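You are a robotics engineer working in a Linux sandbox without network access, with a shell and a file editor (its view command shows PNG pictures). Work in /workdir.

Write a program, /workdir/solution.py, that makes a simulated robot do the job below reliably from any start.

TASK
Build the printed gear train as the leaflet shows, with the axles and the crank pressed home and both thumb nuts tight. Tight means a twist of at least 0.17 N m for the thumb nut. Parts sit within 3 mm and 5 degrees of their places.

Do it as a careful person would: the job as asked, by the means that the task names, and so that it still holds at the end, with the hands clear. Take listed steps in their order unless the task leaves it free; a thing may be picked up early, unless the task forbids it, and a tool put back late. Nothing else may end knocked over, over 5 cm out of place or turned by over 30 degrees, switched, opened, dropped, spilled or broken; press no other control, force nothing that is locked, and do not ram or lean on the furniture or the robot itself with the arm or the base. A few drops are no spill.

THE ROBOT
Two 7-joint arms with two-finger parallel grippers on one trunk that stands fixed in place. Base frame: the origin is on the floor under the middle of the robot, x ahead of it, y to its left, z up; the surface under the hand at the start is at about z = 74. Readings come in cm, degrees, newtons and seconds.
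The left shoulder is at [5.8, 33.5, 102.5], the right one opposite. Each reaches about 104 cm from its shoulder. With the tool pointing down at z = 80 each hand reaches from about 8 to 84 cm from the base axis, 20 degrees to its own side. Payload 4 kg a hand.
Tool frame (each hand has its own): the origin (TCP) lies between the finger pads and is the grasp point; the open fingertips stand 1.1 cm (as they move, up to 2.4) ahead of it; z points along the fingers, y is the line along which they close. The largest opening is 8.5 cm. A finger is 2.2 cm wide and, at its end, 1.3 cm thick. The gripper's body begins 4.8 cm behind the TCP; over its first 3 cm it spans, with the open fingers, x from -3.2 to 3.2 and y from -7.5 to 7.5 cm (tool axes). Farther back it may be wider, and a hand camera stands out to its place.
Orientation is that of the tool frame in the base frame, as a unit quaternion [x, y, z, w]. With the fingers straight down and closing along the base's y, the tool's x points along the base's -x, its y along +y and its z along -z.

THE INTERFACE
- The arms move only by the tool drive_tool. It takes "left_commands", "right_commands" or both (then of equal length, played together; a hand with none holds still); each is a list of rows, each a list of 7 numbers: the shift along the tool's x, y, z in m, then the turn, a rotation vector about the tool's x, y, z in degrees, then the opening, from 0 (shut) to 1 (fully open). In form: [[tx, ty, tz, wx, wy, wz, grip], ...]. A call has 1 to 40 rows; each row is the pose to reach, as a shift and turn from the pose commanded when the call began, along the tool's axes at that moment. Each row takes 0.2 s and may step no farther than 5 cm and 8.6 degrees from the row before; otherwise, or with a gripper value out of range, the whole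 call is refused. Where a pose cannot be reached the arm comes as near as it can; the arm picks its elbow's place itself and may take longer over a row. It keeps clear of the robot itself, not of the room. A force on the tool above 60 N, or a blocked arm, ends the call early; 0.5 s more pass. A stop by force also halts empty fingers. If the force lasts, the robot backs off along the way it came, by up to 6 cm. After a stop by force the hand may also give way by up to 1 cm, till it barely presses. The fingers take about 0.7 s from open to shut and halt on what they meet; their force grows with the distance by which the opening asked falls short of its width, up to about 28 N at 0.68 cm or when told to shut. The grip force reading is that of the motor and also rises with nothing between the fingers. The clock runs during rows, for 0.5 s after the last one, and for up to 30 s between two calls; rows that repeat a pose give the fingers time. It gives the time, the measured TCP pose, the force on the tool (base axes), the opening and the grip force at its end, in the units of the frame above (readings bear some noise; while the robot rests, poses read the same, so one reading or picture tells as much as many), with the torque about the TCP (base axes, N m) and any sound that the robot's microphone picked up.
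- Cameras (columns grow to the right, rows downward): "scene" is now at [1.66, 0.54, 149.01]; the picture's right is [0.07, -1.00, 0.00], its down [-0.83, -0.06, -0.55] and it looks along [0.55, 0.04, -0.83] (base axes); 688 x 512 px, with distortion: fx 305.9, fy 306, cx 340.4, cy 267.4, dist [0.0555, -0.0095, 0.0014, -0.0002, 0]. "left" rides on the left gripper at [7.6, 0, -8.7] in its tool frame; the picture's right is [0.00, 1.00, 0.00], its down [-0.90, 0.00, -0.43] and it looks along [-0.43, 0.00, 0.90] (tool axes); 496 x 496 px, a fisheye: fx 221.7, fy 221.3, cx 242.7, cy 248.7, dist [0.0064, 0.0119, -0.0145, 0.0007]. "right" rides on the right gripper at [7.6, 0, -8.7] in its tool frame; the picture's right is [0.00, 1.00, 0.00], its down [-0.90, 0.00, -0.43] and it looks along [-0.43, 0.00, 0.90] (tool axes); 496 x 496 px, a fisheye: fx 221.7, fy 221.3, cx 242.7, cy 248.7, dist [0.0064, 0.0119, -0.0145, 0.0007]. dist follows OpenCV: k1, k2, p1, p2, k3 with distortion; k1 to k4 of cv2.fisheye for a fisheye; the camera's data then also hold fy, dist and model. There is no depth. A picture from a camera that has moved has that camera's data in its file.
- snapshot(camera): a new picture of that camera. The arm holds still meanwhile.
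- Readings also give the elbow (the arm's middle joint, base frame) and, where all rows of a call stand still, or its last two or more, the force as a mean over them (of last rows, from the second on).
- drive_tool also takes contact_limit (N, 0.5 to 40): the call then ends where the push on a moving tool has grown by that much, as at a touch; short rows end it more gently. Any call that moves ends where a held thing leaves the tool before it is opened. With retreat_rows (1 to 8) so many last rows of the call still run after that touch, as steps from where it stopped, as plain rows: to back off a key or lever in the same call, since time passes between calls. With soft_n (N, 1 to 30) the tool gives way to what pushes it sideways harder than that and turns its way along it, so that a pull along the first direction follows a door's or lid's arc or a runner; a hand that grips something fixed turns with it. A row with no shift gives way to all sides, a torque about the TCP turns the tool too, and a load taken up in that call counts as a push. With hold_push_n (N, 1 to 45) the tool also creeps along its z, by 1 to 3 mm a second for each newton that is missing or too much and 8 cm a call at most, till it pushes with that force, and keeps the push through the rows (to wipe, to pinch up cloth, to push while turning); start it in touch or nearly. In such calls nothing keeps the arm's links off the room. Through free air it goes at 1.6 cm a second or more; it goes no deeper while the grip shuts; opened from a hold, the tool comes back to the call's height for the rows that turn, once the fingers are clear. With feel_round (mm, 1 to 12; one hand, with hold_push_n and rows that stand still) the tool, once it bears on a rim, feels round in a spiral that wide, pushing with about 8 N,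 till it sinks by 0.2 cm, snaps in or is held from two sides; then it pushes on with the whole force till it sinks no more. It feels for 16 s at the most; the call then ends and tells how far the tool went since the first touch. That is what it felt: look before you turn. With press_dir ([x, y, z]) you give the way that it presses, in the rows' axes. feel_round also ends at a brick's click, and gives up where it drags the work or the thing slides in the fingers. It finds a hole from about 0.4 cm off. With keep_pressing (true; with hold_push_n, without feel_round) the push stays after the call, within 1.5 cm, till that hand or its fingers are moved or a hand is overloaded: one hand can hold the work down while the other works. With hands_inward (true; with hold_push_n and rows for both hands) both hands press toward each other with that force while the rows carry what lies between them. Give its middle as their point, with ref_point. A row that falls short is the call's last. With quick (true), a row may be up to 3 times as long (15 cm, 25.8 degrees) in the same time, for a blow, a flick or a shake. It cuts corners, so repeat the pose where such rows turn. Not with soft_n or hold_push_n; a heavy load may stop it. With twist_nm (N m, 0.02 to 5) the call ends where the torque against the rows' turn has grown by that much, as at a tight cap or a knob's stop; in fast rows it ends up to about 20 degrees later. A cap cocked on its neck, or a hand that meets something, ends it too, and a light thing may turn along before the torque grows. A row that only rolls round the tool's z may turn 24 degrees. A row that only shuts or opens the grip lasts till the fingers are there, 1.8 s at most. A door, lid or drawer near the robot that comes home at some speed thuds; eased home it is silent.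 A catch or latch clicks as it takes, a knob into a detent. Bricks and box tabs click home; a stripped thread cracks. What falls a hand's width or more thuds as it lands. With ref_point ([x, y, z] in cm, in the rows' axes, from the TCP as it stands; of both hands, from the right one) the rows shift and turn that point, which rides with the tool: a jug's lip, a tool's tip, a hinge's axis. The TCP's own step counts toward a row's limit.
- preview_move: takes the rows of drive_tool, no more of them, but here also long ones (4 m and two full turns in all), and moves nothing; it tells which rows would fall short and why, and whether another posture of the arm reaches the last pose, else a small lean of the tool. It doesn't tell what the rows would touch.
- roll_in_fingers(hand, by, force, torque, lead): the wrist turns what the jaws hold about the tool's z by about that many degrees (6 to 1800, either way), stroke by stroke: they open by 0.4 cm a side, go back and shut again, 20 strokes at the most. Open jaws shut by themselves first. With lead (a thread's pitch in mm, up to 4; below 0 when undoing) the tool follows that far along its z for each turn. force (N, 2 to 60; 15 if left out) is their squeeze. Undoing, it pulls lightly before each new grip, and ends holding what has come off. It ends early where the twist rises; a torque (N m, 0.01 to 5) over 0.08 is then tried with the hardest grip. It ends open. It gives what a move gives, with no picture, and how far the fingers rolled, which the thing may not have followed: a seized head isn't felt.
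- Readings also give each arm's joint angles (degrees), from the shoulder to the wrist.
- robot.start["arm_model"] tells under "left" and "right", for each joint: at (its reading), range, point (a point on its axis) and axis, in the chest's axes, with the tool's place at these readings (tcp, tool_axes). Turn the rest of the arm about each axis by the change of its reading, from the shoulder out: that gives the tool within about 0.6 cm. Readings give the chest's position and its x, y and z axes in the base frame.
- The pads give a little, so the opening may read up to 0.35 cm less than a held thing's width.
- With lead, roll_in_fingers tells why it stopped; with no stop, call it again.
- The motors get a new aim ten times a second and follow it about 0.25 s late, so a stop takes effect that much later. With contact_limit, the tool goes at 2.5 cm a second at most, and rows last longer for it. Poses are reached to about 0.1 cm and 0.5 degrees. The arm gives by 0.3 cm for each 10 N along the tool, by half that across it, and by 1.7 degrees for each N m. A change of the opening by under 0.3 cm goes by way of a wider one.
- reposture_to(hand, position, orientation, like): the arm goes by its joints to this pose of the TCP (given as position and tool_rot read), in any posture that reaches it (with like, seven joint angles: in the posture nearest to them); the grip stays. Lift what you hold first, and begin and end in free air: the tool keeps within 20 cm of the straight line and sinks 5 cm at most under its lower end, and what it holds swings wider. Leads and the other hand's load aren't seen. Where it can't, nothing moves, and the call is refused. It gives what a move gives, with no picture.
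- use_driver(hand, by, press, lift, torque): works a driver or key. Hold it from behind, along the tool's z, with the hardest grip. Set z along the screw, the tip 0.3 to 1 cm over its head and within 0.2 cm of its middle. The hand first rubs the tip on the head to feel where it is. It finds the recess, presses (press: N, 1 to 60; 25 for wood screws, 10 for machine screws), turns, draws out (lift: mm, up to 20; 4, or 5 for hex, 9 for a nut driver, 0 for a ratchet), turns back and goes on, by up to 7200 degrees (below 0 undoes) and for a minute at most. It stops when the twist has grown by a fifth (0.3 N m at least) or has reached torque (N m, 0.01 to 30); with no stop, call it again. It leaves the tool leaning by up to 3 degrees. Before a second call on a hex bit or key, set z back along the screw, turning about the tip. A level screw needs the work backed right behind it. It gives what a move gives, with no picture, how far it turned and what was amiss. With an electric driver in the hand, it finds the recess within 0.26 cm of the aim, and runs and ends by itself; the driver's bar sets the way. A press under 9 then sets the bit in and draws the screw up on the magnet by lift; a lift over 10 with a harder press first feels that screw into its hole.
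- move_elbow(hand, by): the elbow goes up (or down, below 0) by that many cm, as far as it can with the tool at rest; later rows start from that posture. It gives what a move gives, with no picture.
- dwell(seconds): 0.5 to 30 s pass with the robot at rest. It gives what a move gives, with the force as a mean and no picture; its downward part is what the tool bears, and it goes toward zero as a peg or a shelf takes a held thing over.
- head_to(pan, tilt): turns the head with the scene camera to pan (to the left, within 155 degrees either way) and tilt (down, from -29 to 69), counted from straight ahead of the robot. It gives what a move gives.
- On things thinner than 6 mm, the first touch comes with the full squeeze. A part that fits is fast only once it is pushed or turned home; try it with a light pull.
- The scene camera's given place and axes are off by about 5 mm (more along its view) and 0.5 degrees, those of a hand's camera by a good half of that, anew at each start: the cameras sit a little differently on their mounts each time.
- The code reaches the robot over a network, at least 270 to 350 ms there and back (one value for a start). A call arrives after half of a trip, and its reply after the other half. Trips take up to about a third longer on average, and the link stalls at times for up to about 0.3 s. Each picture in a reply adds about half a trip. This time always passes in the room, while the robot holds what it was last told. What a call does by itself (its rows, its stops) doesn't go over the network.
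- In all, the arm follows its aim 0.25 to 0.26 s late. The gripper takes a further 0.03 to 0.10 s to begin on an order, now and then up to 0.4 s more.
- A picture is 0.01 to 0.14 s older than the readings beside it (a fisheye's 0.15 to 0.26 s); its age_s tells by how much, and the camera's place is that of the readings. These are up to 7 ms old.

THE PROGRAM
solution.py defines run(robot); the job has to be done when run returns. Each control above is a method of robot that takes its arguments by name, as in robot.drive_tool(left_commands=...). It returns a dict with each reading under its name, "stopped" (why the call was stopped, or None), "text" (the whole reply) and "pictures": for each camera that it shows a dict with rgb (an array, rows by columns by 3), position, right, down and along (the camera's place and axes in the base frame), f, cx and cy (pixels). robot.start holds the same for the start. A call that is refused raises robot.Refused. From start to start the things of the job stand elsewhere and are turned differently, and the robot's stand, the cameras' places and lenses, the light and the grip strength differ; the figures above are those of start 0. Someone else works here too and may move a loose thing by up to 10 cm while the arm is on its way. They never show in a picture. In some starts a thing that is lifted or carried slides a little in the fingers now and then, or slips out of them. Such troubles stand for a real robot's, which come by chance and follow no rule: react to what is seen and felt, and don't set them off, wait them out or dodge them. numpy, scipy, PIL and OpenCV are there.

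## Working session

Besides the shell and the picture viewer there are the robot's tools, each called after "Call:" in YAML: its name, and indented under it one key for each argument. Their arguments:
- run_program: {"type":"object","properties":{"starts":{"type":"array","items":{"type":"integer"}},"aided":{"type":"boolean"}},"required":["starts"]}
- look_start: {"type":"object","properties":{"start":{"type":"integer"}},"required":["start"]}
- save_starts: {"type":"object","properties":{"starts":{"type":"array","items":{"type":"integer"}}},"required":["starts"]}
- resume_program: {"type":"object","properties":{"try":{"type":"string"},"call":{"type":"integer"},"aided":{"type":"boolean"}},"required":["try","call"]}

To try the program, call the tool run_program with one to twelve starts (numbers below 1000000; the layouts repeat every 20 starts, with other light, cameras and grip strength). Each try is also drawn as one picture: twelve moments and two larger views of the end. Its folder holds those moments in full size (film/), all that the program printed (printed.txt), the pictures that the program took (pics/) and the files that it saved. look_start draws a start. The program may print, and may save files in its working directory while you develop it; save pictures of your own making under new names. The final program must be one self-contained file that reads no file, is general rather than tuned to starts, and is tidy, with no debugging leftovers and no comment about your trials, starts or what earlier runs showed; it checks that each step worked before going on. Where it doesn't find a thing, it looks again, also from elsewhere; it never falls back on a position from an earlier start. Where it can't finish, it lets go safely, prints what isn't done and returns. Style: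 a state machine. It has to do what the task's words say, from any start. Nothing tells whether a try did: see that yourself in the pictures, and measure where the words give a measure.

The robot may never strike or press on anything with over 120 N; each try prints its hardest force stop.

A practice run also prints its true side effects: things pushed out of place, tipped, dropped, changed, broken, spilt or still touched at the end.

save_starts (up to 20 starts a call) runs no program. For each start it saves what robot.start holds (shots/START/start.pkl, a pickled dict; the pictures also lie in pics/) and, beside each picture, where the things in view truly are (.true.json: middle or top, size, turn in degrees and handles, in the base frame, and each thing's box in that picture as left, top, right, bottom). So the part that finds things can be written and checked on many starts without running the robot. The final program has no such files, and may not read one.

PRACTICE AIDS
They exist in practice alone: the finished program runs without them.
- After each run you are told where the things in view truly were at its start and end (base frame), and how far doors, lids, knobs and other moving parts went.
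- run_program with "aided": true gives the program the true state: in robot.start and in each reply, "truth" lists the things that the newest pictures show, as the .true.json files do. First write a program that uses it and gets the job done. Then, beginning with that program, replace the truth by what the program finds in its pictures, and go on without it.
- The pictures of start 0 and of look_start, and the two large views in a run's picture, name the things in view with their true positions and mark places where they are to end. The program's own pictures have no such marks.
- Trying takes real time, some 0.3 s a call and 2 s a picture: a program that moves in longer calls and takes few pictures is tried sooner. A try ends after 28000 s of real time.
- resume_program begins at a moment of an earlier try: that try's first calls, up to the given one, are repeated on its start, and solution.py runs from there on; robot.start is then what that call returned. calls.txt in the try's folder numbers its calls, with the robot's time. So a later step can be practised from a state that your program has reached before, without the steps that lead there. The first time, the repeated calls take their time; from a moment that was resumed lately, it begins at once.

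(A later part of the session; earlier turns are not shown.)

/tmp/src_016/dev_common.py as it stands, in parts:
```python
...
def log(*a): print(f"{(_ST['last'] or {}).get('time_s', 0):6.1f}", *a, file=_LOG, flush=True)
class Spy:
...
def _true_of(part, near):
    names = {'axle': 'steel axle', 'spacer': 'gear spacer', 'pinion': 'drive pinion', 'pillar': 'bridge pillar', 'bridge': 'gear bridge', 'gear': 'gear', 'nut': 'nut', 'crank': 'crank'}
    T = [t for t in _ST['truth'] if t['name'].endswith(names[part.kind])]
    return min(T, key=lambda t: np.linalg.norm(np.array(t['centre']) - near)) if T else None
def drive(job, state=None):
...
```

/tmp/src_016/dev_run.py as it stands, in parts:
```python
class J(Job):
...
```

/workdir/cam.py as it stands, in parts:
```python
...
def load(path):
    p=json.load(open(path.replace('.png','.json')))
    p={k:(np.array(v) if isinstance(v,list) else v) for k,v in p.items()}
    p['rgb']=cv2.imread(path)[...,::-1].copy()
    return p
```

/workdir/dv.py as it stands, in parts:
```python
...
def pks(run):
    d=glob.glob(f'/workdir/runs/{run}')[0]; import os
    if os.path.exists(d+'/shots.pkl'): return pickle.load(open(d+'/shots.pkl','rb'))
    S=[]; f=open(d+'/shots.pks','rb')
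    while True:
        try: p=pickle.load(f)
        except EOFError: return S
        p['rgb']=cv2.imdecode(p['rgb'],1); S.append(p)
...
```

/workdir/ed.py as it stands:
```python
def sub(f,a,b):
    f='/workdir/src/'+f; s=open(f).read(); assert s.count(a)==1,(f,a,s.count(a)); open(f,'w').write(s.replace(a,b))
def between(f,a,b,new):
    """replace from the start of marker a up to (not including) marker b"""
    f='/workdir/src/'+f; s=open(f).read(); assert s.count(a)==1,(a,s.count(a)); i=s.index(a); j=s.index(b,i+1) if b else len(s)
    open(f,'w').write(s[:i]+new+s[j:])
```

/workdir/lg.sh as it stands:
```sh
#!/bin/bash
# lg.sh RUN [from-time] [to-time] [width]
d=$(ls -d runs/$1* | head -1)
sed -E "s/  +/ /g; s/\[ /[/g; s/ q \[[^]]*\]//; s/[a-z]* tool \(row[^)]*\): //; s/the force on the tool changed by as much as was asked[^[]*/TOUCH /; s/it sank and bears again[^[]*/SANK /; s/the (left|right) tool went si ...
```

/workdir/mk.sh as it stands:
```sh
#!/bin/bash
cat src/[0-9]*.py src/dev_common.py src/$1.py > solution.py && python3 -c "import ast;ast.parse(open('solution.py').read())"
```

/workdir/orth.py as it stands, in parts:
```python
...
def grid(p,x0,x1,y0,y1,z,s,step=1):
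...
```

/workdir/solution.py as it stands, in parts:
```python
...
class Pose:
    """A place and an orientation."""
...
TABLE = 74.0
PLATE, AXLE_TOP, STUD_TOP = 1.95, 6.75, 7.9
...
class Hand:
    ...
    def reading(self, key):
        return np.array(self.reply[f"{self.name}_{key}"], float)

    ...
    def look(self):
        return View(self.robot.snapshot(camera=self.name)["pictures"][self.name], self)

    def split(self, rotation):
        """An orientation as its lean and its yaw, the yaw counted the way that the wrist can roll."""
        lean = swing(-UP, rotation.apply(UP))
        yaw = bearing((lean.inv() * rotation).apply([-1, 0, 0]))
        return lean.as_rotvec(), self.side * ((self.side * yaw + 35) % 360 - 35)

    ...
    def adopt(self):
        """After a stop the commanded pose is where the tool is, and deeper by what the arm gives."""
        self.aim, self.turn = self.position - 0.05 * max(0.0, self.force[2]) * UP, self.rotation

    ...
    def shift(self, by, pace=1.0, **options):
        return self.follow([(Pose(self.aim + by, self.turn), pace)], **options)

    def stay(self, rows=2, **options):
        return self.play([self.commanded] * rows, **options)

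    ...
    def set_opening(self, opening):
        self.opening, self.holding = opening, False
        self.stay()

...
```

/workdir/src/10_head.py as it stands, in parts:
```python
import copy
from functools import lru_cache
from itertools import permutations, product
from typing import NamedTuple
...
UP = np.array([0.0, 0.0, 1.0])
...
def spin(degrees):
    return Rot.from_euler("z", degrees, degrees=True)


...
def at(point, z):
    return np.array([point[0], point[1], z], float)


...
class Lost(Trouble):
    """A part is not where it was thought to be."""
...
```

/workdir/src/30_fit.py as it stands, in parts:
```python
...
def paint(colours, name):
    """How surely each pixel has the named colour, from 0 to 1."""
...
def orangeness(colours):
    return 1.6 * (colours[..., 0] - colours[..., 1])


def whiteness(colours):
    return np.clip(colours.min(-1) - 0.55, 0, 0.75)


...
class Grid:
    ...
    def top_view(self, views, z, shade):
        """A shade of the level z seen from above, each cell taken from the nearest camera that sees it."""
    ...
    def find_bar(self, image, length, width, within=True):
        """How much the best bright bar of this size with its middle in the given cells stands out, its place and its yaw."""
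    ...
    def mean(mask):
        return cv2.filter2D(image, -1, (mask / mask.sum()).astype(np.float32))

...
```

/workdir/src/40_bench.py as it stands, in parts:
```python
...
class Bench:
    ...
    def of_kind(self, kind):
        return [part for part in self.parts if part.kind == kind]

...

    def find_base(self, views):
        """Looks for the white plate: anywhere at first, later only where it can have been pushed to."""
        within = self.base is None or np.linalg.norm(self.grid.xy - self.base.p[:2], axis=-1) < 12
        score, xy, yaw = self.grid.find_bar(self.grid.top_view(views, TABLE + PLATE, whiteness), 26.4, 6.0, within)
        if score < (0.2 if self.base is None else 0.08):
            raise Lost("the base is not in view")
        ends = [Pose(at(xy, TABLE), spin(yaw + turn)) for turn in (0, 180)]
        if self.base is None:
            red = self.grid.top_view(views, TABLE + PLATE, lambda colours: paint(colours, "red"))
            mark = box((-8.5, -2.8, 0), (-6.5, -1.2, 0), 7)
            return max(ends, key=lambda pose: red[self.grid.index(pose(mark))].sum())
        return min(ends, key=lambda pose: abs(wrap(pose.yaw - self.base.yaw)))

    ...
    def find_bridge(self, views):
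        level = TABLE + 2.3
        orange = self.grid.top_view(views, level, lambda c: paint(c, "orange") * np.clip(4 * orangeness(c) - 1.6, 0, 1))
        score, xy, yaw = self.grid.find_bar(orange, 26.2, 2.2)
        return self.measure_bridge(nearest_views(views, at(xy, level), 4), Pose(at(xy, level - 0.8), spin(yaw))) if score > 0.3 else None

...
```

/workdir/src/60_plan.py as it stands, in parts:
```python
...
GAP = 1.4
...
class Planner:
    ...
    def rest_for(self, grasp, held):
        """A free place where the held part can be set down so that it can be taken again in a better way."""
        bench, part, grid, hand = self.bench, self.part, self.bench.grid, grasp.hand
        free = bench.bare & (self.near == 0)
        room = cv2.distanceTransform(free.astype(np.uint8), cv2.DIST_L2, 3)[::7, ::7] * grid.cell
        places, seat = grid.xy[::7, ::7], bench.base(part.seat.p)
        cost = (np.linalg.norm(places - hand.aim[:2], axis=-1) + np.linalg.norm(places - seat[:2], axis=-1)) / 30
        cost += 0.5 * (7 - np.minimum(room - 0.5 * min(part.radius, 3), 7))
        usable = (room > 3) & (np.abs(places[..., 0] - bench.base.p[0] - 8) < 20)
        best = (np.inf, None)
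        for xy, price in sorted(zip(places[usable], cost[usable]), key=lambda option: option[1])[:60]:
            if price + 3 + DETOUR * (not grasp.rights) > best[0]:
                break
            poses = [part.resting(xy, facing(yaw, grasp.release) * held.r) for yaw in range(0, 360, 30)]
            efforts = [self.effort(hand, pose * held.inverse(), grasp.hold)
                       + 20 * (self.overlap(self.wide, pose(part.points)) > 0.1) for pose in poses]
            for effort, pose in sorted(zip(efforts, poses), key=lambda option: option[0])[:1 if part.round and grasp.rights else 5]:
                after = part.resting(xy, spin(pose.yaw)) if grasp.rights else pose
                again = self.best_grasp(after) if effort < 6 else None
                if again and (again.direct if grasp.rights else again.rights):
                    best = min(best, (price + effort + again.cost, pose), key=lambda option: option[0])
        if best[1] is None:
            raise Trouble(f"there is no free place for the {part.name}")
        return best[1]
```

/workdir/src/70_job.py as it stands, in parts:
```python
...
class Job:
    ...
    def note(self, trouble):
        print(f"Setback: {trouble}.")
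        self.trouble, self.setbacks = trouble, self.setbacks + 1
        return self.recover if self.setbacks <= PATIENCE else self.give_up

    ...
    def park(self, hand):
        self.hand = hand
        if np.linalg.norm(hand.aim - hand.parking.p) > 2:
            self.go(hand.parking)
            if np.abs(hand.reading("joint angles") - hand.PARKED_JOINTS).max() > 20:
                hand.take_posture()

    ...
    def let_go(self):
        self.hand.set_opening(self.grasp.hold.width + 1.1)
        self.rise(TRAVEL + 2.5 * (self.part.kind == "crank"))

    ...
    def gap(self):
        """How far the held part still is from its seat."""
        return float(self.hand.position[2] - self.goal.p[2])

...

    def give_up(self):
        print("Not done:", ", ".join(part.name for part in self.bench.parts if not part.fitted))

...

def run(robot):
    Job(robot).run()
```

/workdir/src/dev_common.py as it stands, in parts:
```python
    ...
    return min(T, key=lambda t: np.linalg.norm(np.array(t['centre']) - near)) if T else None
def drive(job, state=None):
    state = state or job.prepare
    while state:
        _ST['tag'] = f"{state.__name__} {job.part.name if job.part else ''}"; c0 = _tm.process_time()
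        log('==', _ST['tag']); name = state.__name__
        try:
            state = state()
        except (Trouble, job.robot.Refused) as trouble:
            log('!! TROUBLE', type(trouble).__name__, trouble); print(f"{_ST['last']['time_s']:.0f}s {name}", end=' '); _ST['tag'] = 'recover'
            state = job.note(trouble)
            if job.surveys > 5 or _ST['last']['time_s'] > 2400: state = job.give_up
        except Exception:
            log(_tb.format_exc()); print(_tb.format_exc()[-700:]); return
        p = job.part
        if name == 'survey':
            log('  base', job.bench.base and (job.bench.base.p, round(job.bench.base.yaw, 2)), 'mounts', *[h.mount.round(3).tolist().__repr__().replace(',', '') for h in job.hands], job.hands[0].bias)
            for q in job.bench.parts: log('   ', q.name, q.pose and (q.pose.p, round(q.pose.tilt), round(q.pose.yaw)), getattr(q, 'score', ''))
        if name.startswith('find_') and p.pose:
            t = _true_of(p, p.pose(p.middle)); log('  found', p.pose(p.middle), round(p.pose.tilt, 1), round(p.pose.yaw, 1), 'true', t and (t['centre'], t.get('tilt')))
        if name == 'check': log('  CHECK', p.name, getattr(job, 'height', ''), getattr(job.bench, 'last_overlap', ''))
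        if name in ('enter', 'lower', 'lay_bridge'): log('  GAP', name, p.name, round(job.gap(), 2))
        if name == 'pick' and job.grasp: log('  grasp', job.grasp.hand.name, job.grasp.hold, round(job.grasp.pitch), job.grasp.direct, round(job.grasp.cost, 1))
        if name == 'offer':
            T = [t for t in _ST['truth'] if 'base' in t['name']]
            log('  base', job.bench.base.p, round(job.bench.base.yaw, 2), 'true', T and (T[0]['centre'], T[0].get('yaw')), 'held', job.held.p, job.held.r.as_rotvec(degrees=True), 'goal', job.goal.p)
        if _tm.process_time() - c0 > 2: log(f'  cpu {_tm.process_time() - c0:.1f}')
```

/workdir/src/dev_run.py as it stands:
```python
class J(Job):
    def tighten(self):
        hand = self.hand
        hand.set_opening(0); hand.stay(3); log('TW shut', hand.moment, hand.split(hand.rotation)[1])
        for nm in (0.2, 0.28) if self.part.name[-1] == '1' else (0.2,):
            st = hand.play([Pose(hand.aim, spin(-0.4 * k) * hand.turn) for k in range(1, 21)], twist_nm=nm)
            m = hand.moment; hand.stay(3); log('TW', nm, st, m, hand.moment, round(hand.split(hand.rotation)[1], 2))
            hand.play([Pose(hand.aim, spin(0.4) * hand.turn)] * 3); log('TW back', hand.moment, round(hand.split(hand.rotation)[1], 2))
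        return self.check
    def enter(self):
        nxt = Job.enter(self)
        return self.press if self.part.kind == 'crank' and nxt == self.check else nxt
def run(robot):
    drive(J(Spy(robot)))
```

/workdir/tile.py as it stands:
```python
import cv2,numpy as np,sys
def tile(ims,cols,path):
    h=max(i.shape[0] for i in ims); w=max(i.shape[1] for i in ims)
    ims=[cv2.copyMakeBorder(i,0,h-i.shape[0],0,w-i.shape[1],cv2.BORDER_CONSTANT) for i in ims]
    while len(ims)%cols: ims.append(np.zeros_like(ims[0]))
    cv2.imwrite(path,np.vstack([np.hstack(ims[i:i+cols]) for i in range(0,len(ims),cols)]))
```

```bash
cd /workdir && for s in 44 50 52 54 59; do echo "--- $s"; grep -E "TW|roll_in" runs/016_start$s/log.txt | sed -E "s/  +/ /g" | cut -c1-420 | tail -14; done; ls runs/016_start50
```

```text
--- 44
1008.0 l roll_in_fingers {'by': 1800, 'torque': 0.25, 'lead': 1.0} [35.24 30.74 83.57] F [-0.4 -0.5 0.3] M [-0.01 0.01 0.01] w 3.54 q [-46 45 -76 130 58 54 175] ['fingers rolled: 880.0', 'strokes: 6']
1078.1 l roll_in_fingers {'by': 1800, 'torque': 0.25, 'lead': 1.0} [35.16 30.82 83.4 ] F [-0.3 0.7 -0.5] M [0.01 0.01 0. ] w 3.54 q [-45 46 -75 129 58 54 175] ['fingers rolled: 900.0', 'strokes: 6']
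1126.0 l roll_in_fingers {'by': 1800, 'torque': 0.25, 'lead': 1.0} [35.17 30.77 83.33] F [ 0.6 -0.5 0.6] M [0.03 0.01 0.03] w 3.54 q [-24 25 -36 130 26 32 62] the twist at the wrist rose to the torque asked for ['fingers rolled: 373.0', 'strokes: 5']
1129.1 TW shut [0.09 0.03 0.01] 85.05608812265501
1132.3 TW 0.2 stopped in row 4 (left hand): the torque grew by the amount asked; the commanded pose is now the measured one [-0.1 0.02 0.07] [ 0.04 -0.07 -0.09] 84.41
1133.8 TW back [ 0.03 0.09 -0.13] 84.73
1138.0 TW 0.28 stopped in row 5 (left hand): the torque grew by the amount asked; the commanded pose is now the measured one [ 0.03 -0.05 -0.07] [-0.01 -0.01 -0.07] 83.51
1139.5 TW back [-0.03 -0.03 -0.09] 83.84
1230.7 l roll_in_fingers {'by': 1800, 'torque': 0.25, 'lead': 1.0} [37.94 7.03 83.63] F [1.1 0.5 0. ] M [ 0.01 -0.01 -0.01] w 3.58 q [ 0 50 -66 108 54 60 164] ['fingers rolled: 890.0', 'strokes: 6']
1300.8 l roll_in_fingers {'by': 1800, 'torque': 0.25, 'lead': 1.0} [37.94 6.96 83.52] F [-0.4 0.3 -0.2] M [-0.02 -0.01 0. ] w 3.66 q [ 0 49 -65 109 54 58 164] ['fingers rolled: 900.0', 'strokes: 6']
1348.9 l roll_in_fingers {'by': 1800, 'torque': 0.25, 'lead': 1.0} [37.95 6.95 83.45] F [-0.1 0.3 -0.8] M [-0.03 -0.01 -0.01] w 3.62 q [ 17 34 -30 110 25 41 50] the twist at the wrist rose to the torque asked for ['fingers rolled: 373.0', 'strokes: 5']
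1352.2 TW shut [-0.01 0. -0.08] 66.33119862223343
1355.0 TW 0.2 stopped in row 3 (left hand): the torque grew by the amount asked; the commanded pose is now the measured one [-0.07 -0.02 -0.16] [ 0.13 0.15 -0.07] 66.17
1356.5 TW back [ 0.13 0.14 -0.05] 66.49
--- 50
 958.2 l roll_in_fingers {'by': 1800, 'torque': 0.25, 'lead': 1.0} [31.15 16.21 83.63] F [0.1 0.1 0.5] M [ 0. 0.01 -0.02] w 3.53 q [-14 44 -74 128 58 54 168] ['fingers rolled: 890.0', 'strokes: 6']
1028.2 l roll_in_fingers {'by': 1800, 'torque': 0.25, 'lead': 1.0} [31.15 16.16 83.4 ] F [-0.1 -0.4 0. ] M [-0.02 0.01 -0.03] w 3.53 q [-15 45 -74 128 59 54 168] ['fingers rolled: 900.0', 'strokes: 6']
1084.0 l roll_in_fingers {'by': 1800, 'torque': 0.25, 'lead': 1.0} [31.11 16.21 83.34] F [-0.9 -0.3 -0.4] M [0. 0.02 0.01] w 3.53 q [ 6 25 -35 129 28 31 47] the twist at the wrist rose to the torque asked for ['fingers rolled: 373.0', 'strokes: 6']
1087.3 TW shut [-0.02 -0.01 -0.01] 69.22361273582622
1090.3 TW 0.2 stopped in row 3 (left hand): the torque grew by the amount asked; the commanded pose is now the measured one [0.09 0.17 0.02] [0.05 0. 0.01] 68.4
1091.8 TW back [ 0.12 -0.04 -0.21] 68.65
1100.5 TW 0.28 None [0.07 0.12 0.13] [0.13 0.18 0.05] 61.18
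1102.0 TW back [ 0.14 0.09 -0.05] 61.08
1189.4 l roll_in_fingers {'by': 1800, 'torque': 0.25, 'lead': 1.0} [29. -7.61 83.85] F [-0.8 0.1 -0.1] M [0.05 0. 0.04] w 3.54 q [ 24 53 -63 97 52 63 161] ['fingers rolled: 890.0', 'strokes: 6']
1259.7 l roll_in_fingers {'by': 1800, 'torque': 0.25, 'lead': 1.0} [28.93 -7.66 83.64] F [-0.1 0.6 0.5] M [0.01 0.02 0.01] w 3.54 q [ 24 53 -63 98 53 63 160] ['fingers rolled: 900.0', 'strokes: 6']
1312.2 l roll_in_fingers {'by': 1800, 'torque': 0.25, 'lead': 1.0} [28.96 -7.68 83.57] F [ 0.9 0.2 -0.1] M [-0.01 -0.02 -0.04] w 3.54 q [ 26 49 -56 98 47 59 135] the twist at the wrist rose to the torque asked for ['fingers rolled: 501.0', 'strokes: 5']
1315.3 TW shut [ 0.14 -0.17 -0.04] 304.5629967436333
1318.5 TW 0.2 stopped in row 4 (left hand): the torque grew by the amount asked; the commanded pose is now the measured one [ 0.11 -0.09 -0.13] [ 0.09 -0.14 -0.16] 303.79
1319.9 TW back [ 0.13 -0.12 -0.17] 304.05
--- 52
 950.0 l roll_in_fingers {'by': 1800, 'torque': 0.25, 'lead': 1.0} [41.12 5.81 83.79] F [-0.1 0.2 -0.5] M [ 0.03 -0.02 0.02] w 3.63 q [ 1 50 -61 102 51 60 172] ['fingers rolled: 890.0', 'strokes: 6']
1020.0 l roll_in_fingers {'by': 1800, 'torque': 0.25, 'lead': 1.0} [41.05 5.88 83.6 ] F [0.3 0.5 0.1] M [-0.02 0. -0.01] w 3.56 q [ 1 50 -62 103 53 60 170] ['fingers rolled: 900.0', 'strokes: 6']
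1080.2 l roll_in_fingers {'by': 1800, 'torque': 0.25, 'lead': 1.0} [41.01 5.82 83.53] F [-0.3 0.4 -0.6] M [ 0.04 0. -0.02] w 3.62 q [ 21 35 -25 104 22 44 44] the twist at the wrist rose to the torque asked for ['fingers rolled: 552.0', 'strokes: 6']
1083.2 TW shut [0.02 0.1 0.02] 76.51403375442851
1086.2 TW 0.2 stopped in row 4 (left hand): the torque grew by the amount asked; the commanded pose is now the measured one [-0.01 -0.14 -0.09] [ 0.07 0.11 -0.01] 76.35
1087.7 TW back [ 0.07 0.1 -0.09] 76.68
1090.8 TW 0.28 stopped in row 4 (left hand): the torque grew by the amount asked; the commanded pose is now the measured one [-0.06 -0.11 -0.02] [-0.07 -0.16 0.01] 76.19
1092.3 TW back [ 0.05 -0.08 -0.08] 76.51
1184.7 r roll_in_fingers {'by': 1800, 'torque': 0.25, 'lead': 1.0} [ 43.35 -18.07 84.01] F [0.1 0.5 0.6] M [-0.02 0.02 -0.02] w 3.68 q [ 59 38 56 113 -42 51 -175] ['fingers rolled: 1010.0', 'strokes: 6']
1255.3 r roll_in_fingers {'by': 1800, 'torque': 0.25, 'lead': 1.0} [ 43.3 -18.01 83.81] F [ 0. -0.5 -0.7] M [ 0.03 0.02 -0.02] w 3.56 q [ 60 39 57 113 -43 50 -175] ['fingers rolled: 900.0', 'strokes: 6']
1315.9 r roll_in_fingers {'by': 1800, 'torque': 0.25, 'lead': 1.0} [ 43.3 -18.09 83.71] F [0.3 0. 0. ] M [-0.04 0. -0.04] w 3.66 q [ 33 29 15 113 -12 38 -57] the twist at the wrist rose to the torque asked for ['fingers rolled: 552.0', 'strokes: 6']
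1318.8 TW shut [ 0.1 -0.02 -0.02] -227.02911336587317
1321.6 TW 0.2 stopped in row 3 (right hand): the torque grew by the amount asked; the commanded pose is now the measured one [ 0.07 -0.09 -0.02] [-0.07 0.14 0.03] -227.03
1323.0 TW back [-0.04 0.04 -0.12] -226.77
--- 54
 839.9 l roll_in_fingers {'by': 1800, 'torque': 0.25, 'lead': 1.0} [46.16 11.31 83.98] F [0. 0.8 0.5] M [ 0. 0.01 -0.02] w 3.55 q [ -6 50 -59 99 49 61 167] ['fingers rolled: 870.0', 'strokes: 6']
 910.0 l roll_in_fingers {'by': 1800, 'torque': 0.25, 'lead': 1.0} [46.15 11.26 83.75] F [-0.2 0.6 0.7] M [-0.05 0.02 0. ] w 3.55 q [ -5 50 -59 100 50 61 166] ['fingers rolled: 900.0', 'strokes: 6']
 961.6 l roll_in_fingers {'by': 1800, 'torque': 0.25, 'lead': 1.0} [46.15 11.25 83.8 ] F [ 0.3 0. -1.2] M [ 0.02 -0.02 -0.01] w 3.55 q [ -2 46 -51 100 44 56 138] the twist at the wrist rose to the torque asked for ['fingers rolled: 500.0', 'strokes: 5']
 964.8 TW shut [ 0.05 0.03 -0.02] -26.23828926690003
 967.7 TW 0.2 stopped in row 4 (left hand): the torque grew by the amount asked; the commanded pose is now the measured one [ 0.02 0.03 -0.08] [ 0.18 -0.07 -0.08] -26.49
 969.1 TW back [ 0.04 0.05 -0.18] -26.24
 975.5 TW 0.28 stopped in row 12 (left hand): the torque grew by the amount asked; the commanded pose is now the measured one [ 0.13 -0.08 -0.08] [ 0.19 -0.06 0. ] -29.66
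 976.9 TW back [-0.05 -0.02 -0.13] -29.55
--- 59
 917.7 l roll_in_fingers {'by': 1800, 'torque': 0.25, 'lead': 1.0} [50.09 10.35 83.81] F [ 0. 0.3 -0.7] M [-0.01 -0.02 0. ] w 3.54 q [ -3 51 -55 92 47 62 162] ['fingers rolled: 870.0', 'strokes: 6']
 988.5 l roll_in_fingers {'by': 1800, 'torque': 0.25, 'lead': 1.0} [50.09 10.37 83.54] F [ 0.9 -0.5 0.1] M [ 0.01 -0.01 0.02] w 3.54 q [ -3 52 -55 92 47 62 163] ['fingers rolled: 900.0', 'strokes: 6']
1049.2 l roll_in_fingers {'by': 1800, 'torque': 0.25, 'lead': 1.0} [50.09 10.34 83.44] F [-0.2 0.8 0.3] M [ 0.04 -0.03 0.03] w 3.54 q [ 19 39 -14 93 13 48 26] the twist at the wrist rose to the torque asked for ['fingers rolled: 552.0', 'strokes: 6']
1052.0 TW shut [-0.06 0.02 0.18] 114.49512110369125
1054.8 TW 0.2 stopped in row 3 (left hand): the torque grew by the amount asked; the commanded pose is now the measured one [ 0.08 0.04 -0.07] [-0.03 0.01 0.01] 114.4
1056.2 TW back [-0.07 0.05 -0.15] 114.65
1059.1 TW 0.28 stopped in row 4 (left hand): the torque grew by the amount asked; the commanded pose is now the measured one [-0.18 0.11 0.06] [-0.18 0.04 0.06] 114.18
1060.5 TW back [-0.05 0.01 -0.22] 114.34
1151.0 r roll_in_fingers {'by': 1800, 'torque': 0.25, 'lead': 1.0} [ 55.17 -13.12 83.97] F [ 0.1 -0.6 1. ] M [-0.02 -0.01 0.01] w 3.56 q [ 48 47 46 87 -38 60 -170] ['fingers rolled: 1000.0', 'strokes: 6']
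1222.3 r roll_in_fingers {'by': 1800, 'torque': 0.25, 'lead': 1.0} [ 55.05 -13.11 83.76] F [ 0.5 -0.4 -0.9] M [-0.02 -0.03 0.02] w 3.56 q [ 48 48 47 88 -38 60 -170] ['fingers rolled: 900.0', 'strokes: 6']
1283.0 r roll_in_fingers {'by': 1800, 'torque': 0.25, 'lead': 1.0} [ 55.11 -13.14 83.67] F [0.4 0. 0. ] M [-0.03 -0.01 0.03] w 3.56 q [ 24 41 4 87 -3 50 -32] the twist at the wrist rose to the torque asked for ['fingers rolled: 553.0', 'strokes: 6']
1286.0 TW shut [ 0.03 0.08 -0.18] -193.43975977815234
1289.0 TW 0.2 stopped in row 4 (right hand): the torque grew by the amount asked; the commanded pose is now the measured one [ 0.09 -0.02 -0.11] [-0.23 0.08 0.11] -194.02
1290.4 TW back [-0.05 -0.05 -0.21] -193.55
calls.txt
film
film.png
log.txt
pics
printed.txt
shots.pks
solution.py
```

```bash
cd /workdir && cat runs/016_start46/printed.txt | head -20; ./lg.sh 016_start46 780 960 200 | grep -vE "array|None|snap|axle|spacer|gear |pinion" | head -70
```

```text
301s find_painted Setback: the blue spacer has moved.
784s set_down Setback: a part slipped out of the right hand.
884s set_down Setback: there is no free place for the pillar 1.
898s offer Setback: the left hand cannot reach its goal.
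899s set_down Setback: there is no free place for the pillar 1.
906s offer Setback: the left hand cannot reach its goal.
908s offer Setback: the left hand cannot reach its goal.
909s set_down Setback: there is no free place for the pillar 1.
916s offer Setback: the left hand cannot reach its goal.
918s offer Setback: the left hand cannot reach its goal.
919s set_down Setback: there is no free place for the pillar 1.
926s offer Setback: the left hand cannot reach its goal.
Not done: pillar 1, pillar 2, bridge, thumb nut 1, thumb nut 2, crank
 784.5 r 18 [51.65 12.73 79.27] F [0.3 0.2 0.9] M [0. -0.01 -0.03] w 0.01 
 784.5 !! TROUBLE Slipped a part slipped out of the right hand
 784.5 == recover pillar 1
 786.4 r 2 [51.68 12.72 79.29] F [0.1 0.4 0.1] M [-0.01 0.01 0. ] w 2.68 
 788.3 r 5 [51.75 12.8 86.1 ] F [-0.2 0.8 0.1] M [0. 0.04 0. ] w 2.68 
 788.3 == survey pillar 1
 792.2 r 15 [44.95 -40.09 96.2 ] F [-0.1 0.6 0.1] M [0.01 0.01 -0.01] w 8.52 
 795.3 r 7 [45.05 -17.24 95.97] F [1.2 -1.3 0. ] M [0.01 0.01 0.04] w 8.52 
 798.7 r 9 [45.89 -45.91 97.98] F [0.5 0.7 0. ] M [0. -0.03 0.04] w 8.52 
 800.6 r reposture_to [45.96 -46.02 97.97] F [0.2 -0.3 -0.6] M [0. 0.01 -0.02] w 8.52 
 802.7 l 6 [45.02 39.93 95.99] F [-0.7 -0.4 -0.1] M [0.02 0. -0.03] w 8.5 
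 805.7 l 7 [44.87 17.32 95.92] F [0.6 -0.4 -0.6] M [-0.02 0.01 0.01] w 8.5 
 809.9 l 9 [68.21 39.83 95.9 ] F [-0.3 0. 0.2] M [0. -0.01 -0.02] w 8.5 
 812.8 l 7 [68. 17.02 96.26] F [-0.3 -0.1 0. ] M [0.03 -0.01 0.02] w 8.5 
 819.0 l 22 [69.46 12.05 89.07] F [0.4 0. 0.2] M [0.04 0.02 0.01] w 8.5 
 820.5 l 3 [69.53 11.52 88.95] F [-0.5 -0.2 -0.3] M [0.01 0.02 -0.01] w 8.5 
 826.5 l 22 [46.04 46.14 97.85] F [0.5 -0.2 0.6] M [0. -0.01 0.01] w 8.5 
 828.9 r 7 [67.99 -39.93 95.89] F [0.1 -0.1 0.5] M [0.02 0.01 0. ] w 8.52 
 831.7 r 7 [68. -16.94 96.15] F [-1. 0.4 -0.1] M [-0.01 -0.03 0.02] w 8.52 
 831.7 cpu 15.4
 831.7 == choose pillar 1
 831.7 == find pillar 1
 848.1 r 10 [46.02 -46.14 98.16] F [-1. 0.2 0.5] M [0.03 0.01 0. ] w 8.52 
 848.1 == find_painted pillar 1
 851.2 l 10 [55.86 17.58 85.8 ] F [1. 0.5 0.1] M [0. 0.01 0. ] w 2.97 
 855.3 l 13 [52.13 9.27 86.08] F [-0.5 -0.1 0. ] M [-0.01 0. 0. ] w 2.97 
 859.8 l 15 [56.49 6.25 86.1 ] F [-0.2 -0.2 0.2] M [0. -0.02 0. ] w 2.97 
 864.2 l 15 [59.67 10.66 85.94] F [0.2 0.7 -0.6] M [0.02 -0.02 0.03] w 2.97 
 868.8 l 15 [55.24 13.66 86.01] F [0.1 0.1 0.1] M [0. 0.05 0.02] w 2.97 
 868.8 found [55.87 9.99 75.9 ] 0.0 0.0 true ([55.9, 10.0, 75.9], 0)
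 868.8 == pick pillar 1
 876.0 l 22 [55.75 10.43 85.99] F [-1.4 0. -0.2] M [0.02 -0.01 -0.02] w 2.97 
 878.2 l 7 [55.91 9.97 81.31] F [-0.2 0. -0.3] M [-0.02 -0.03 0.03] w 2.97 
 880.9 l 9 {cl: 4} [55.89 9.95 77.91] F [-0.3 1. 0.3] M [0. 0.02 -0.02] w 2.97 
 882.4 l 2 [55.9 9.95 77.95] F [-0.3 0.3 0.1] M [-0.02 0.01 -0.02] w 1.6 
 883.8 l 3 {cl: 12} [55.86 9.97 79.31] F [-0.7 -0.8 0.3] M [0.03 -0.03 -0.03] w 1.6 
 883.8 grasp left Hold(width=1.6, height=1.5, x=0.0, slack=90.0, for_fitting=True) 0 False 8.1
 883.8 == set_down pillar 1
 883.8 !! TROUBLE Trouble there is no free place for the pillar 1
 883.8 cpu 5.2
 883.8 == recover pillar 1
 894.5 l 23 {cl: 10} [55.85 9.96 88.09] F [-0.4 0.5 0.1] M [-0.02 0.03 0.01] w 1.6 
 894.5 == offer pillar 1
 897.6 l 16 [74.95 12.47 86.94] F [-0.1 -0.5 1.1] M [0.02 0.02 0. ] w 1.6 ['left hand out of reach, approached as far as the arm can: row 10 (row 10: joint 4 at its end (1 is at the shoulder); short b
 897.6 !! TROUBLE OutOfReach the left hand cannot reach its goal
 897.6 base [76.58 14.04 74. ] -179.41 true ([53.4, -11.8, 77.9], -97.0) held [-0.04 0. 3.95] [127.28 -127.28 0. ] goal [88.54 14.16 79.9 ]
 897.6 == recover pillar 1
 898.9 l 1 {cl: 10} [74.95 12.49 87.29] F [-0.7 -0.3 0. ] M [-0.02 0.01 0. ] w 1.6 
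 898.9 == set_down pillar 1
 898.9 !! TROUBLE Trouble there is no free place for the pillar 1
 898.9 cpu 4.9
 898.9 == recover pillar 1
 904.9 l 1 {cl: 10} [74.95 12.49 87.26] F [0.7 0.9 0.1] M [-0.02 0.01 -0.01] w 1.6 
 904.9 == offer pillar 1
 906.1 l 7 [75.04 12.56 87.26] F [-0.6 0.1 0. ] M [-0.03 -0.03 -0.01] w 1.6 ['left hand out of reach, approached as far as the arm can: row 1 (row 1: joint 4 at its end (1 is at the shoulder); short b
 906.1 !! TROUBLE OutOfReach the left hand cannot reach its goal
 906.1 base [76.58 14.04 74. ] -179.41 true ([53.4, -11.8, 77.9], -97.0) held [-0.04 0. 3.95] [127.28 -127.28 0. ] goal [88.54 14.16 79.9 ]
 906.1 == recover pillar 1
 907.2 l 1 {cl: 10} [75.03 12.55 87.25] F [-0.5 -0.5 -0.4] M [-0.02 0.01 -0.02] w 1.6 
 907.2 == offer pillar 1
 908.3 l 7 [75.2 12.58 87.17] F [-0.1 0.1 -0.9] M [0. 0.03 -0.03] w 1.6 ['left hand out of reach, approached as far as the arm can: row 1 (row 1: joint 4 at its end (1 is at the shoulder); short by 2.
 908.3 !! TROUBLE OutOfReach the left hand cannot reach its goal
 908.3 base [76.58 14.04 74. ] -179.41 true ([53.4, -11.8, 77.9], -97.0) held [-0.04 0. 3.95] [127.28 -127.28 0. ] goal [88.54 14.16 79.9 ]
 908.3 == recover pillar 1
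 909.4 l 1 {cl: 10} [75.19 12.58 87.16] F [-0.1 -0.4 0.3] M [0. -0.03 -0.01] w 1.6 
 909.4 == set_down pillar 1
 909.4 !! TROUBLE Trouble there is no free place for the pillar 1
 909.4 cpu 4.5
 909.4 == recover pillar 1
 914.9 l 1 {cl: 10} [75.19 12.58 87.16] F [0.5 -0.3 0.1] M [-0.03 0. -0.04] w 1.6 
```

```bash
cd /workdir && python3 - <<'E'
from ed import *
sub('10_head.py','import copy\n','import copy\nfrom contextlib import suppress\n')
sub('60_plan.py','''                if again and (again.direct if grasp.rights else again.rights):
''','''                if again:
''')
between('70_job.py','    def give_up(self):','def run(robot):','''    def leave_here(self):
        self.hand.shift(UP * (TABLE - self.hand.aim[2]), 0.3, contact_limit=2)
        self.let_go()

    def clear_hands(self):
        for hand in sorted(self.hands, key=lambda hand: hand is not self.hand):
            with suppress(Trouble, self.robot.Refused):
                self.park(hand)

    def give_up(self):
        """Puts down what is held, clears the hands and tells what is left to do."""
        for step in (self.set_down, self.leave_here):
            if self.hand.holding:
                with suppress(Trouble, self.robot.Refused):
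                    step()
        self.clear_hands()
        print("Not done:", ", ".join(part.name for part in self.bench.parts if not part.fitted))

    def finish(self):
        self.clear_hands()
        print("The gear train is built.")


''')
between('40_bench.py','    def find_base(self, views):','        ends = [Pose(at(xy, TABLE), spin(yaw + turn))','''    def find_base(self, views):
        """Looks for the white plate, or the bridge on it: anywhere at first, later only where it can have been pushed to."""
        bridge = self.of_kind("bridge")[0]
        within = self.base is None or np.linalg.norm(self.grid.xy - self.base.p[:2], axis=-1) < 12
        level, shade, width = (bridge.seat.p[2] + 0.8, bridge_paint, 2.2) if bridge.fitted else (PLATE, whiteness, 6.0)
        score, xy, yaw = self.grid.find_bar(self.grid.top_view(views, TABLE + level, shade), 26.3, width, within)
        if score < (0.2 if self.base is None else 0.08):
            raise Lost("the base is not in view")
''')
sub('40_bench.py','''        orange = self.grid.top_view(views, level, lambda c: paint(c, "orange") * np.clip(4 * orangeness(c) - 1.6, 0, 1))
        score, xy, yaw = self.grid.find_bar(orange, 26.2, 2.2)
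''','''        score, xy, yaw = self.grid.find_bar(self.grid.top_view(views, level, bridge_paint), 26.2, 2.2)
''')
sub('30_fit.py','def whiteness(colours):','''def bridge_paint(colours):
    return paint(colours, "orange") * np.clip(4 * orangeness(colours) - 1.6, 0, 1)


def whiteness(colours):''')
between('dev_common.py','def drive(job, state=None):',None,'''def drive(job, state=None, surveys=6, limit=2500):
    state = state or job.prepare
    while state:
        _ST['tag'] = f"{state.__name__} {job.part.name if job.part else ''}"; c0 = _tm.process_time()
        log('==', _ST['tag']); name = state.__name__; job.bench.last_check = None
        try:
            state = state()
        except (Trouble, job.robot.Refused) as trouble:
            log('!! TROUBLE', type(trouble).__name__, trouble); print(f"{_ST['last']['time_s']:.0f}s {name}", end=' '); _ST['tag'] = 'recover'
            state = job.note(trouble)
            if job.surveys > surveys or _ST['last']['time_s'] > limit: state = job.give_up
        except Exception:
            log(_tb.format_exc()); print(_tb.format_exc()[-700:]); return
        p = job.part
        if name == 'survey':
            log('  base', job.bench.base and (job.bench.base.p, round(job.bench.base.yaw, 2)), 'mounts', *[h.mount.round(3).tolist().__repr__().replace(',', '') for h in job.hands], job.hands[0].bias)
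            for q in job.bench.parts:
                if not q.fitted and (q.kind != 'axle' or q.handled): log('  LOOSE', q.name, *([q.pose(q.middle), round(q.pose.tilt), round(q.pose.yaw), round(getattr(q, 'score', 0), 2)] if q.pose else ['-']))
        if (name.startswith('find_') or name.startswith('inspect')) and p.pose:
            t = _true_of(p, p.pose(p.middle)); log('  found', p.pose(p.middle), round(p.pose.tilt, 1), round(p.pose.yaw, 1), 'true', t and (t['centre'], t.get('tilt')))
        if name == 'check': log('  CHECK', p.name, job.bench.last_check and np.array(job.bench.last_check))
        if name in ('enter', 'lower', 'lay_bridge'): log('  GAP', name, p.name, round(job.gap(), 2))
        if name == 'pick' and job.grasp: log('  grasp', job.grasp.hand.name, tuple(job.grasp.hold), round(job.grasp.pitch), job.grasp.direct, round(job.grasp.cost, 1))
        if name == 'offer':
            T = [t for t in _ST['truth'] if t['name'].endswith('base')]
            log('  base', job.bench.base.p, round(job.bench.base.yaw, 2), 'true', T and (T[0]['centre'], T[0].get('yaw')), 'held', job.held.p, job.held.r.as_rotvec(degrees=True), 'goal', job.goal.p)
        if _tm.process_time() - c0 > 2: log(f'  cpu {_tm.process_time() - c0:.1f}')
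''')
open('src/dev_run.py','w').write('''class J(Job):
    def base_yaw(self):
        self.hand.look(); T = [t for t in _ST['truth'] if 'base' in t['name'] or t['name'].endswith('bridge')]
        log('TW truth', [(t['name'], t['centre'], t.get('yaw')) for t in T])
    def moments(self, n, how):
        hand, ms = self.hand, []
        for _ in range(n):
            if how == 'dwell': hand.reply = self.robot.dwell(seconds=1.0)
            else: hand.stay(1)
            ms.append(hand.moment[2])
        return np.array(ms)
    def tighten(self):
        hand = self.hand
        self.base_yaw()
        first = self.part.name[-1] == '1'
        if first:
            for o in (2.0, 1.8):
                hand.set_opening(o); log('TW grip', o, hand.width, hand.reading('grasp_force'), self.moments(4, 'stay'))
        hand.set_opening(0); log('TW grip', 0, hand.width, hand.reading('grasp_force'), self.moments(4, 'stay'), self.moments(4, 'dwell'))
        y0 = hand.split(hand.rotation)[1]; t0 = hand.turn
        for k in range(1, 9 if first else 7):
            hand.reply = self.robot.drive_tool(**{hand.name + '_commands': [[0, 0, 0, 0, 0, 0.5 * j, 0] for j in (1, 2, 3)]})
            m = self.moments(4, 'stay'); log('TW ramp', round(hand.split(hand.rotation)[1] - y0, 2), m, round(m.mean(), 2), 'crack' in hand.reply['text'])
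        hand.adopt(); self.base_yaw()
        return self.check
def run(robot):
    drive(J(Spy(robot)))
''')
E
./mk.sh dev_run && python3 -m pyflakes solution.py 2>/dev/null | head; python3 t16.py; python3 -c "
import json,glob
print([ (t['name'],t.get('yaw')) for t in json.load(open(glob.glob('shots/0/pics/*scene*.true.json')[0]))][:20])" 2>&1 | cut -c1-600
```

```text
41 output gear 2 [39.28 -1.23 76.24] 173.3 0.94 1.2 s
46 pillar 1 5 [55.87  9.99 75.9 ] 0.0 0.85 1.5 s
51 blue gear 5 [ 52.1  -35.73  74.9 ] 0.0 0.92 2.0 s
51 output gear 4 [40.97 -1.42 75.64] 29.1 0.92 2.4 s
41 survey output gear 9 base [35.4  7.5 74. ] -78.0 [35.25  7.71 74.  ] 84 12.4 s (array([39.59, -2.28, 74.5 ]), 0, np.float64(0.92)) []
46 survey pillar 1 9 base [ 53.4 -11.7  74. ] -96.00000000000001 [ 53.38 -11.89  74.  ] 84 33.4 s (array([ 45.15, -14.  ,  75.9 ]), 0, np.float64(0.82)) []
51 survey output gear 10 base [36.  -6.9 74. ] -89.99999999999999 [36.01 -6.99 74.  ] 173 14.8 s (array([40.97, -1.45, 75.52]), 30, np.float64(0.91)) []
53 survey green spacer 12 base [43.5  3.  74. ] -96.00000000000001 [43.5   2.93 74.  ] 547 26.5 s (array([32.92, -0.83, 74.45]), 0, np.float64(0.84)) []
44 survey thumb nut 2 9 base [36.6 18.6 74. ] -83.0 [36.53 18.84 74.  ] 100 3.4 s (array([ 51.27, -12.24,  75.85]), 0, np.float64(0.81)) []
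57 survey thumb nut 1 9 base [30.  -1.8 74. ] 74.0 [29.71 -2.33 74.  ] 138 7.5 s (array([30.03, 17.91, 74.6 ]), 0, np.float64(0.88)) []
Traceback (most recent call last):
  File "<string>", line 3, in <module>
    print([ (t['name'],t.get('yaw')) for t in json.load(open(glob.glob('shots/0/pics/*scene*.true.json')[0]))][:20])
             ~^^^^^^^^
TypeError: string indices must be integers, not 'str'
```

```bash
cd /workdir && python3 -c "
from dv import *
S=pks('016_start50'); print(sorted({t['name'] for p in S for t in (p['truth'] or [])})); print([p for p in S if p['truth']][-1]['truth'][0])"
```

```text
['bridge pillar', 'double gear', 'drive pinion', 'gear bridge', 'gear spacer', 'gear train base', 'output gear', 'steel axle']
{'name': 'gear train base', 'centre': [30.0, 4.3, 77.9], 'size': [27.4, 8.4, 7.9], 'yaw': -95.0, 'tilt': 0, 'foot_top_z': [74.0, 81.9]}
```

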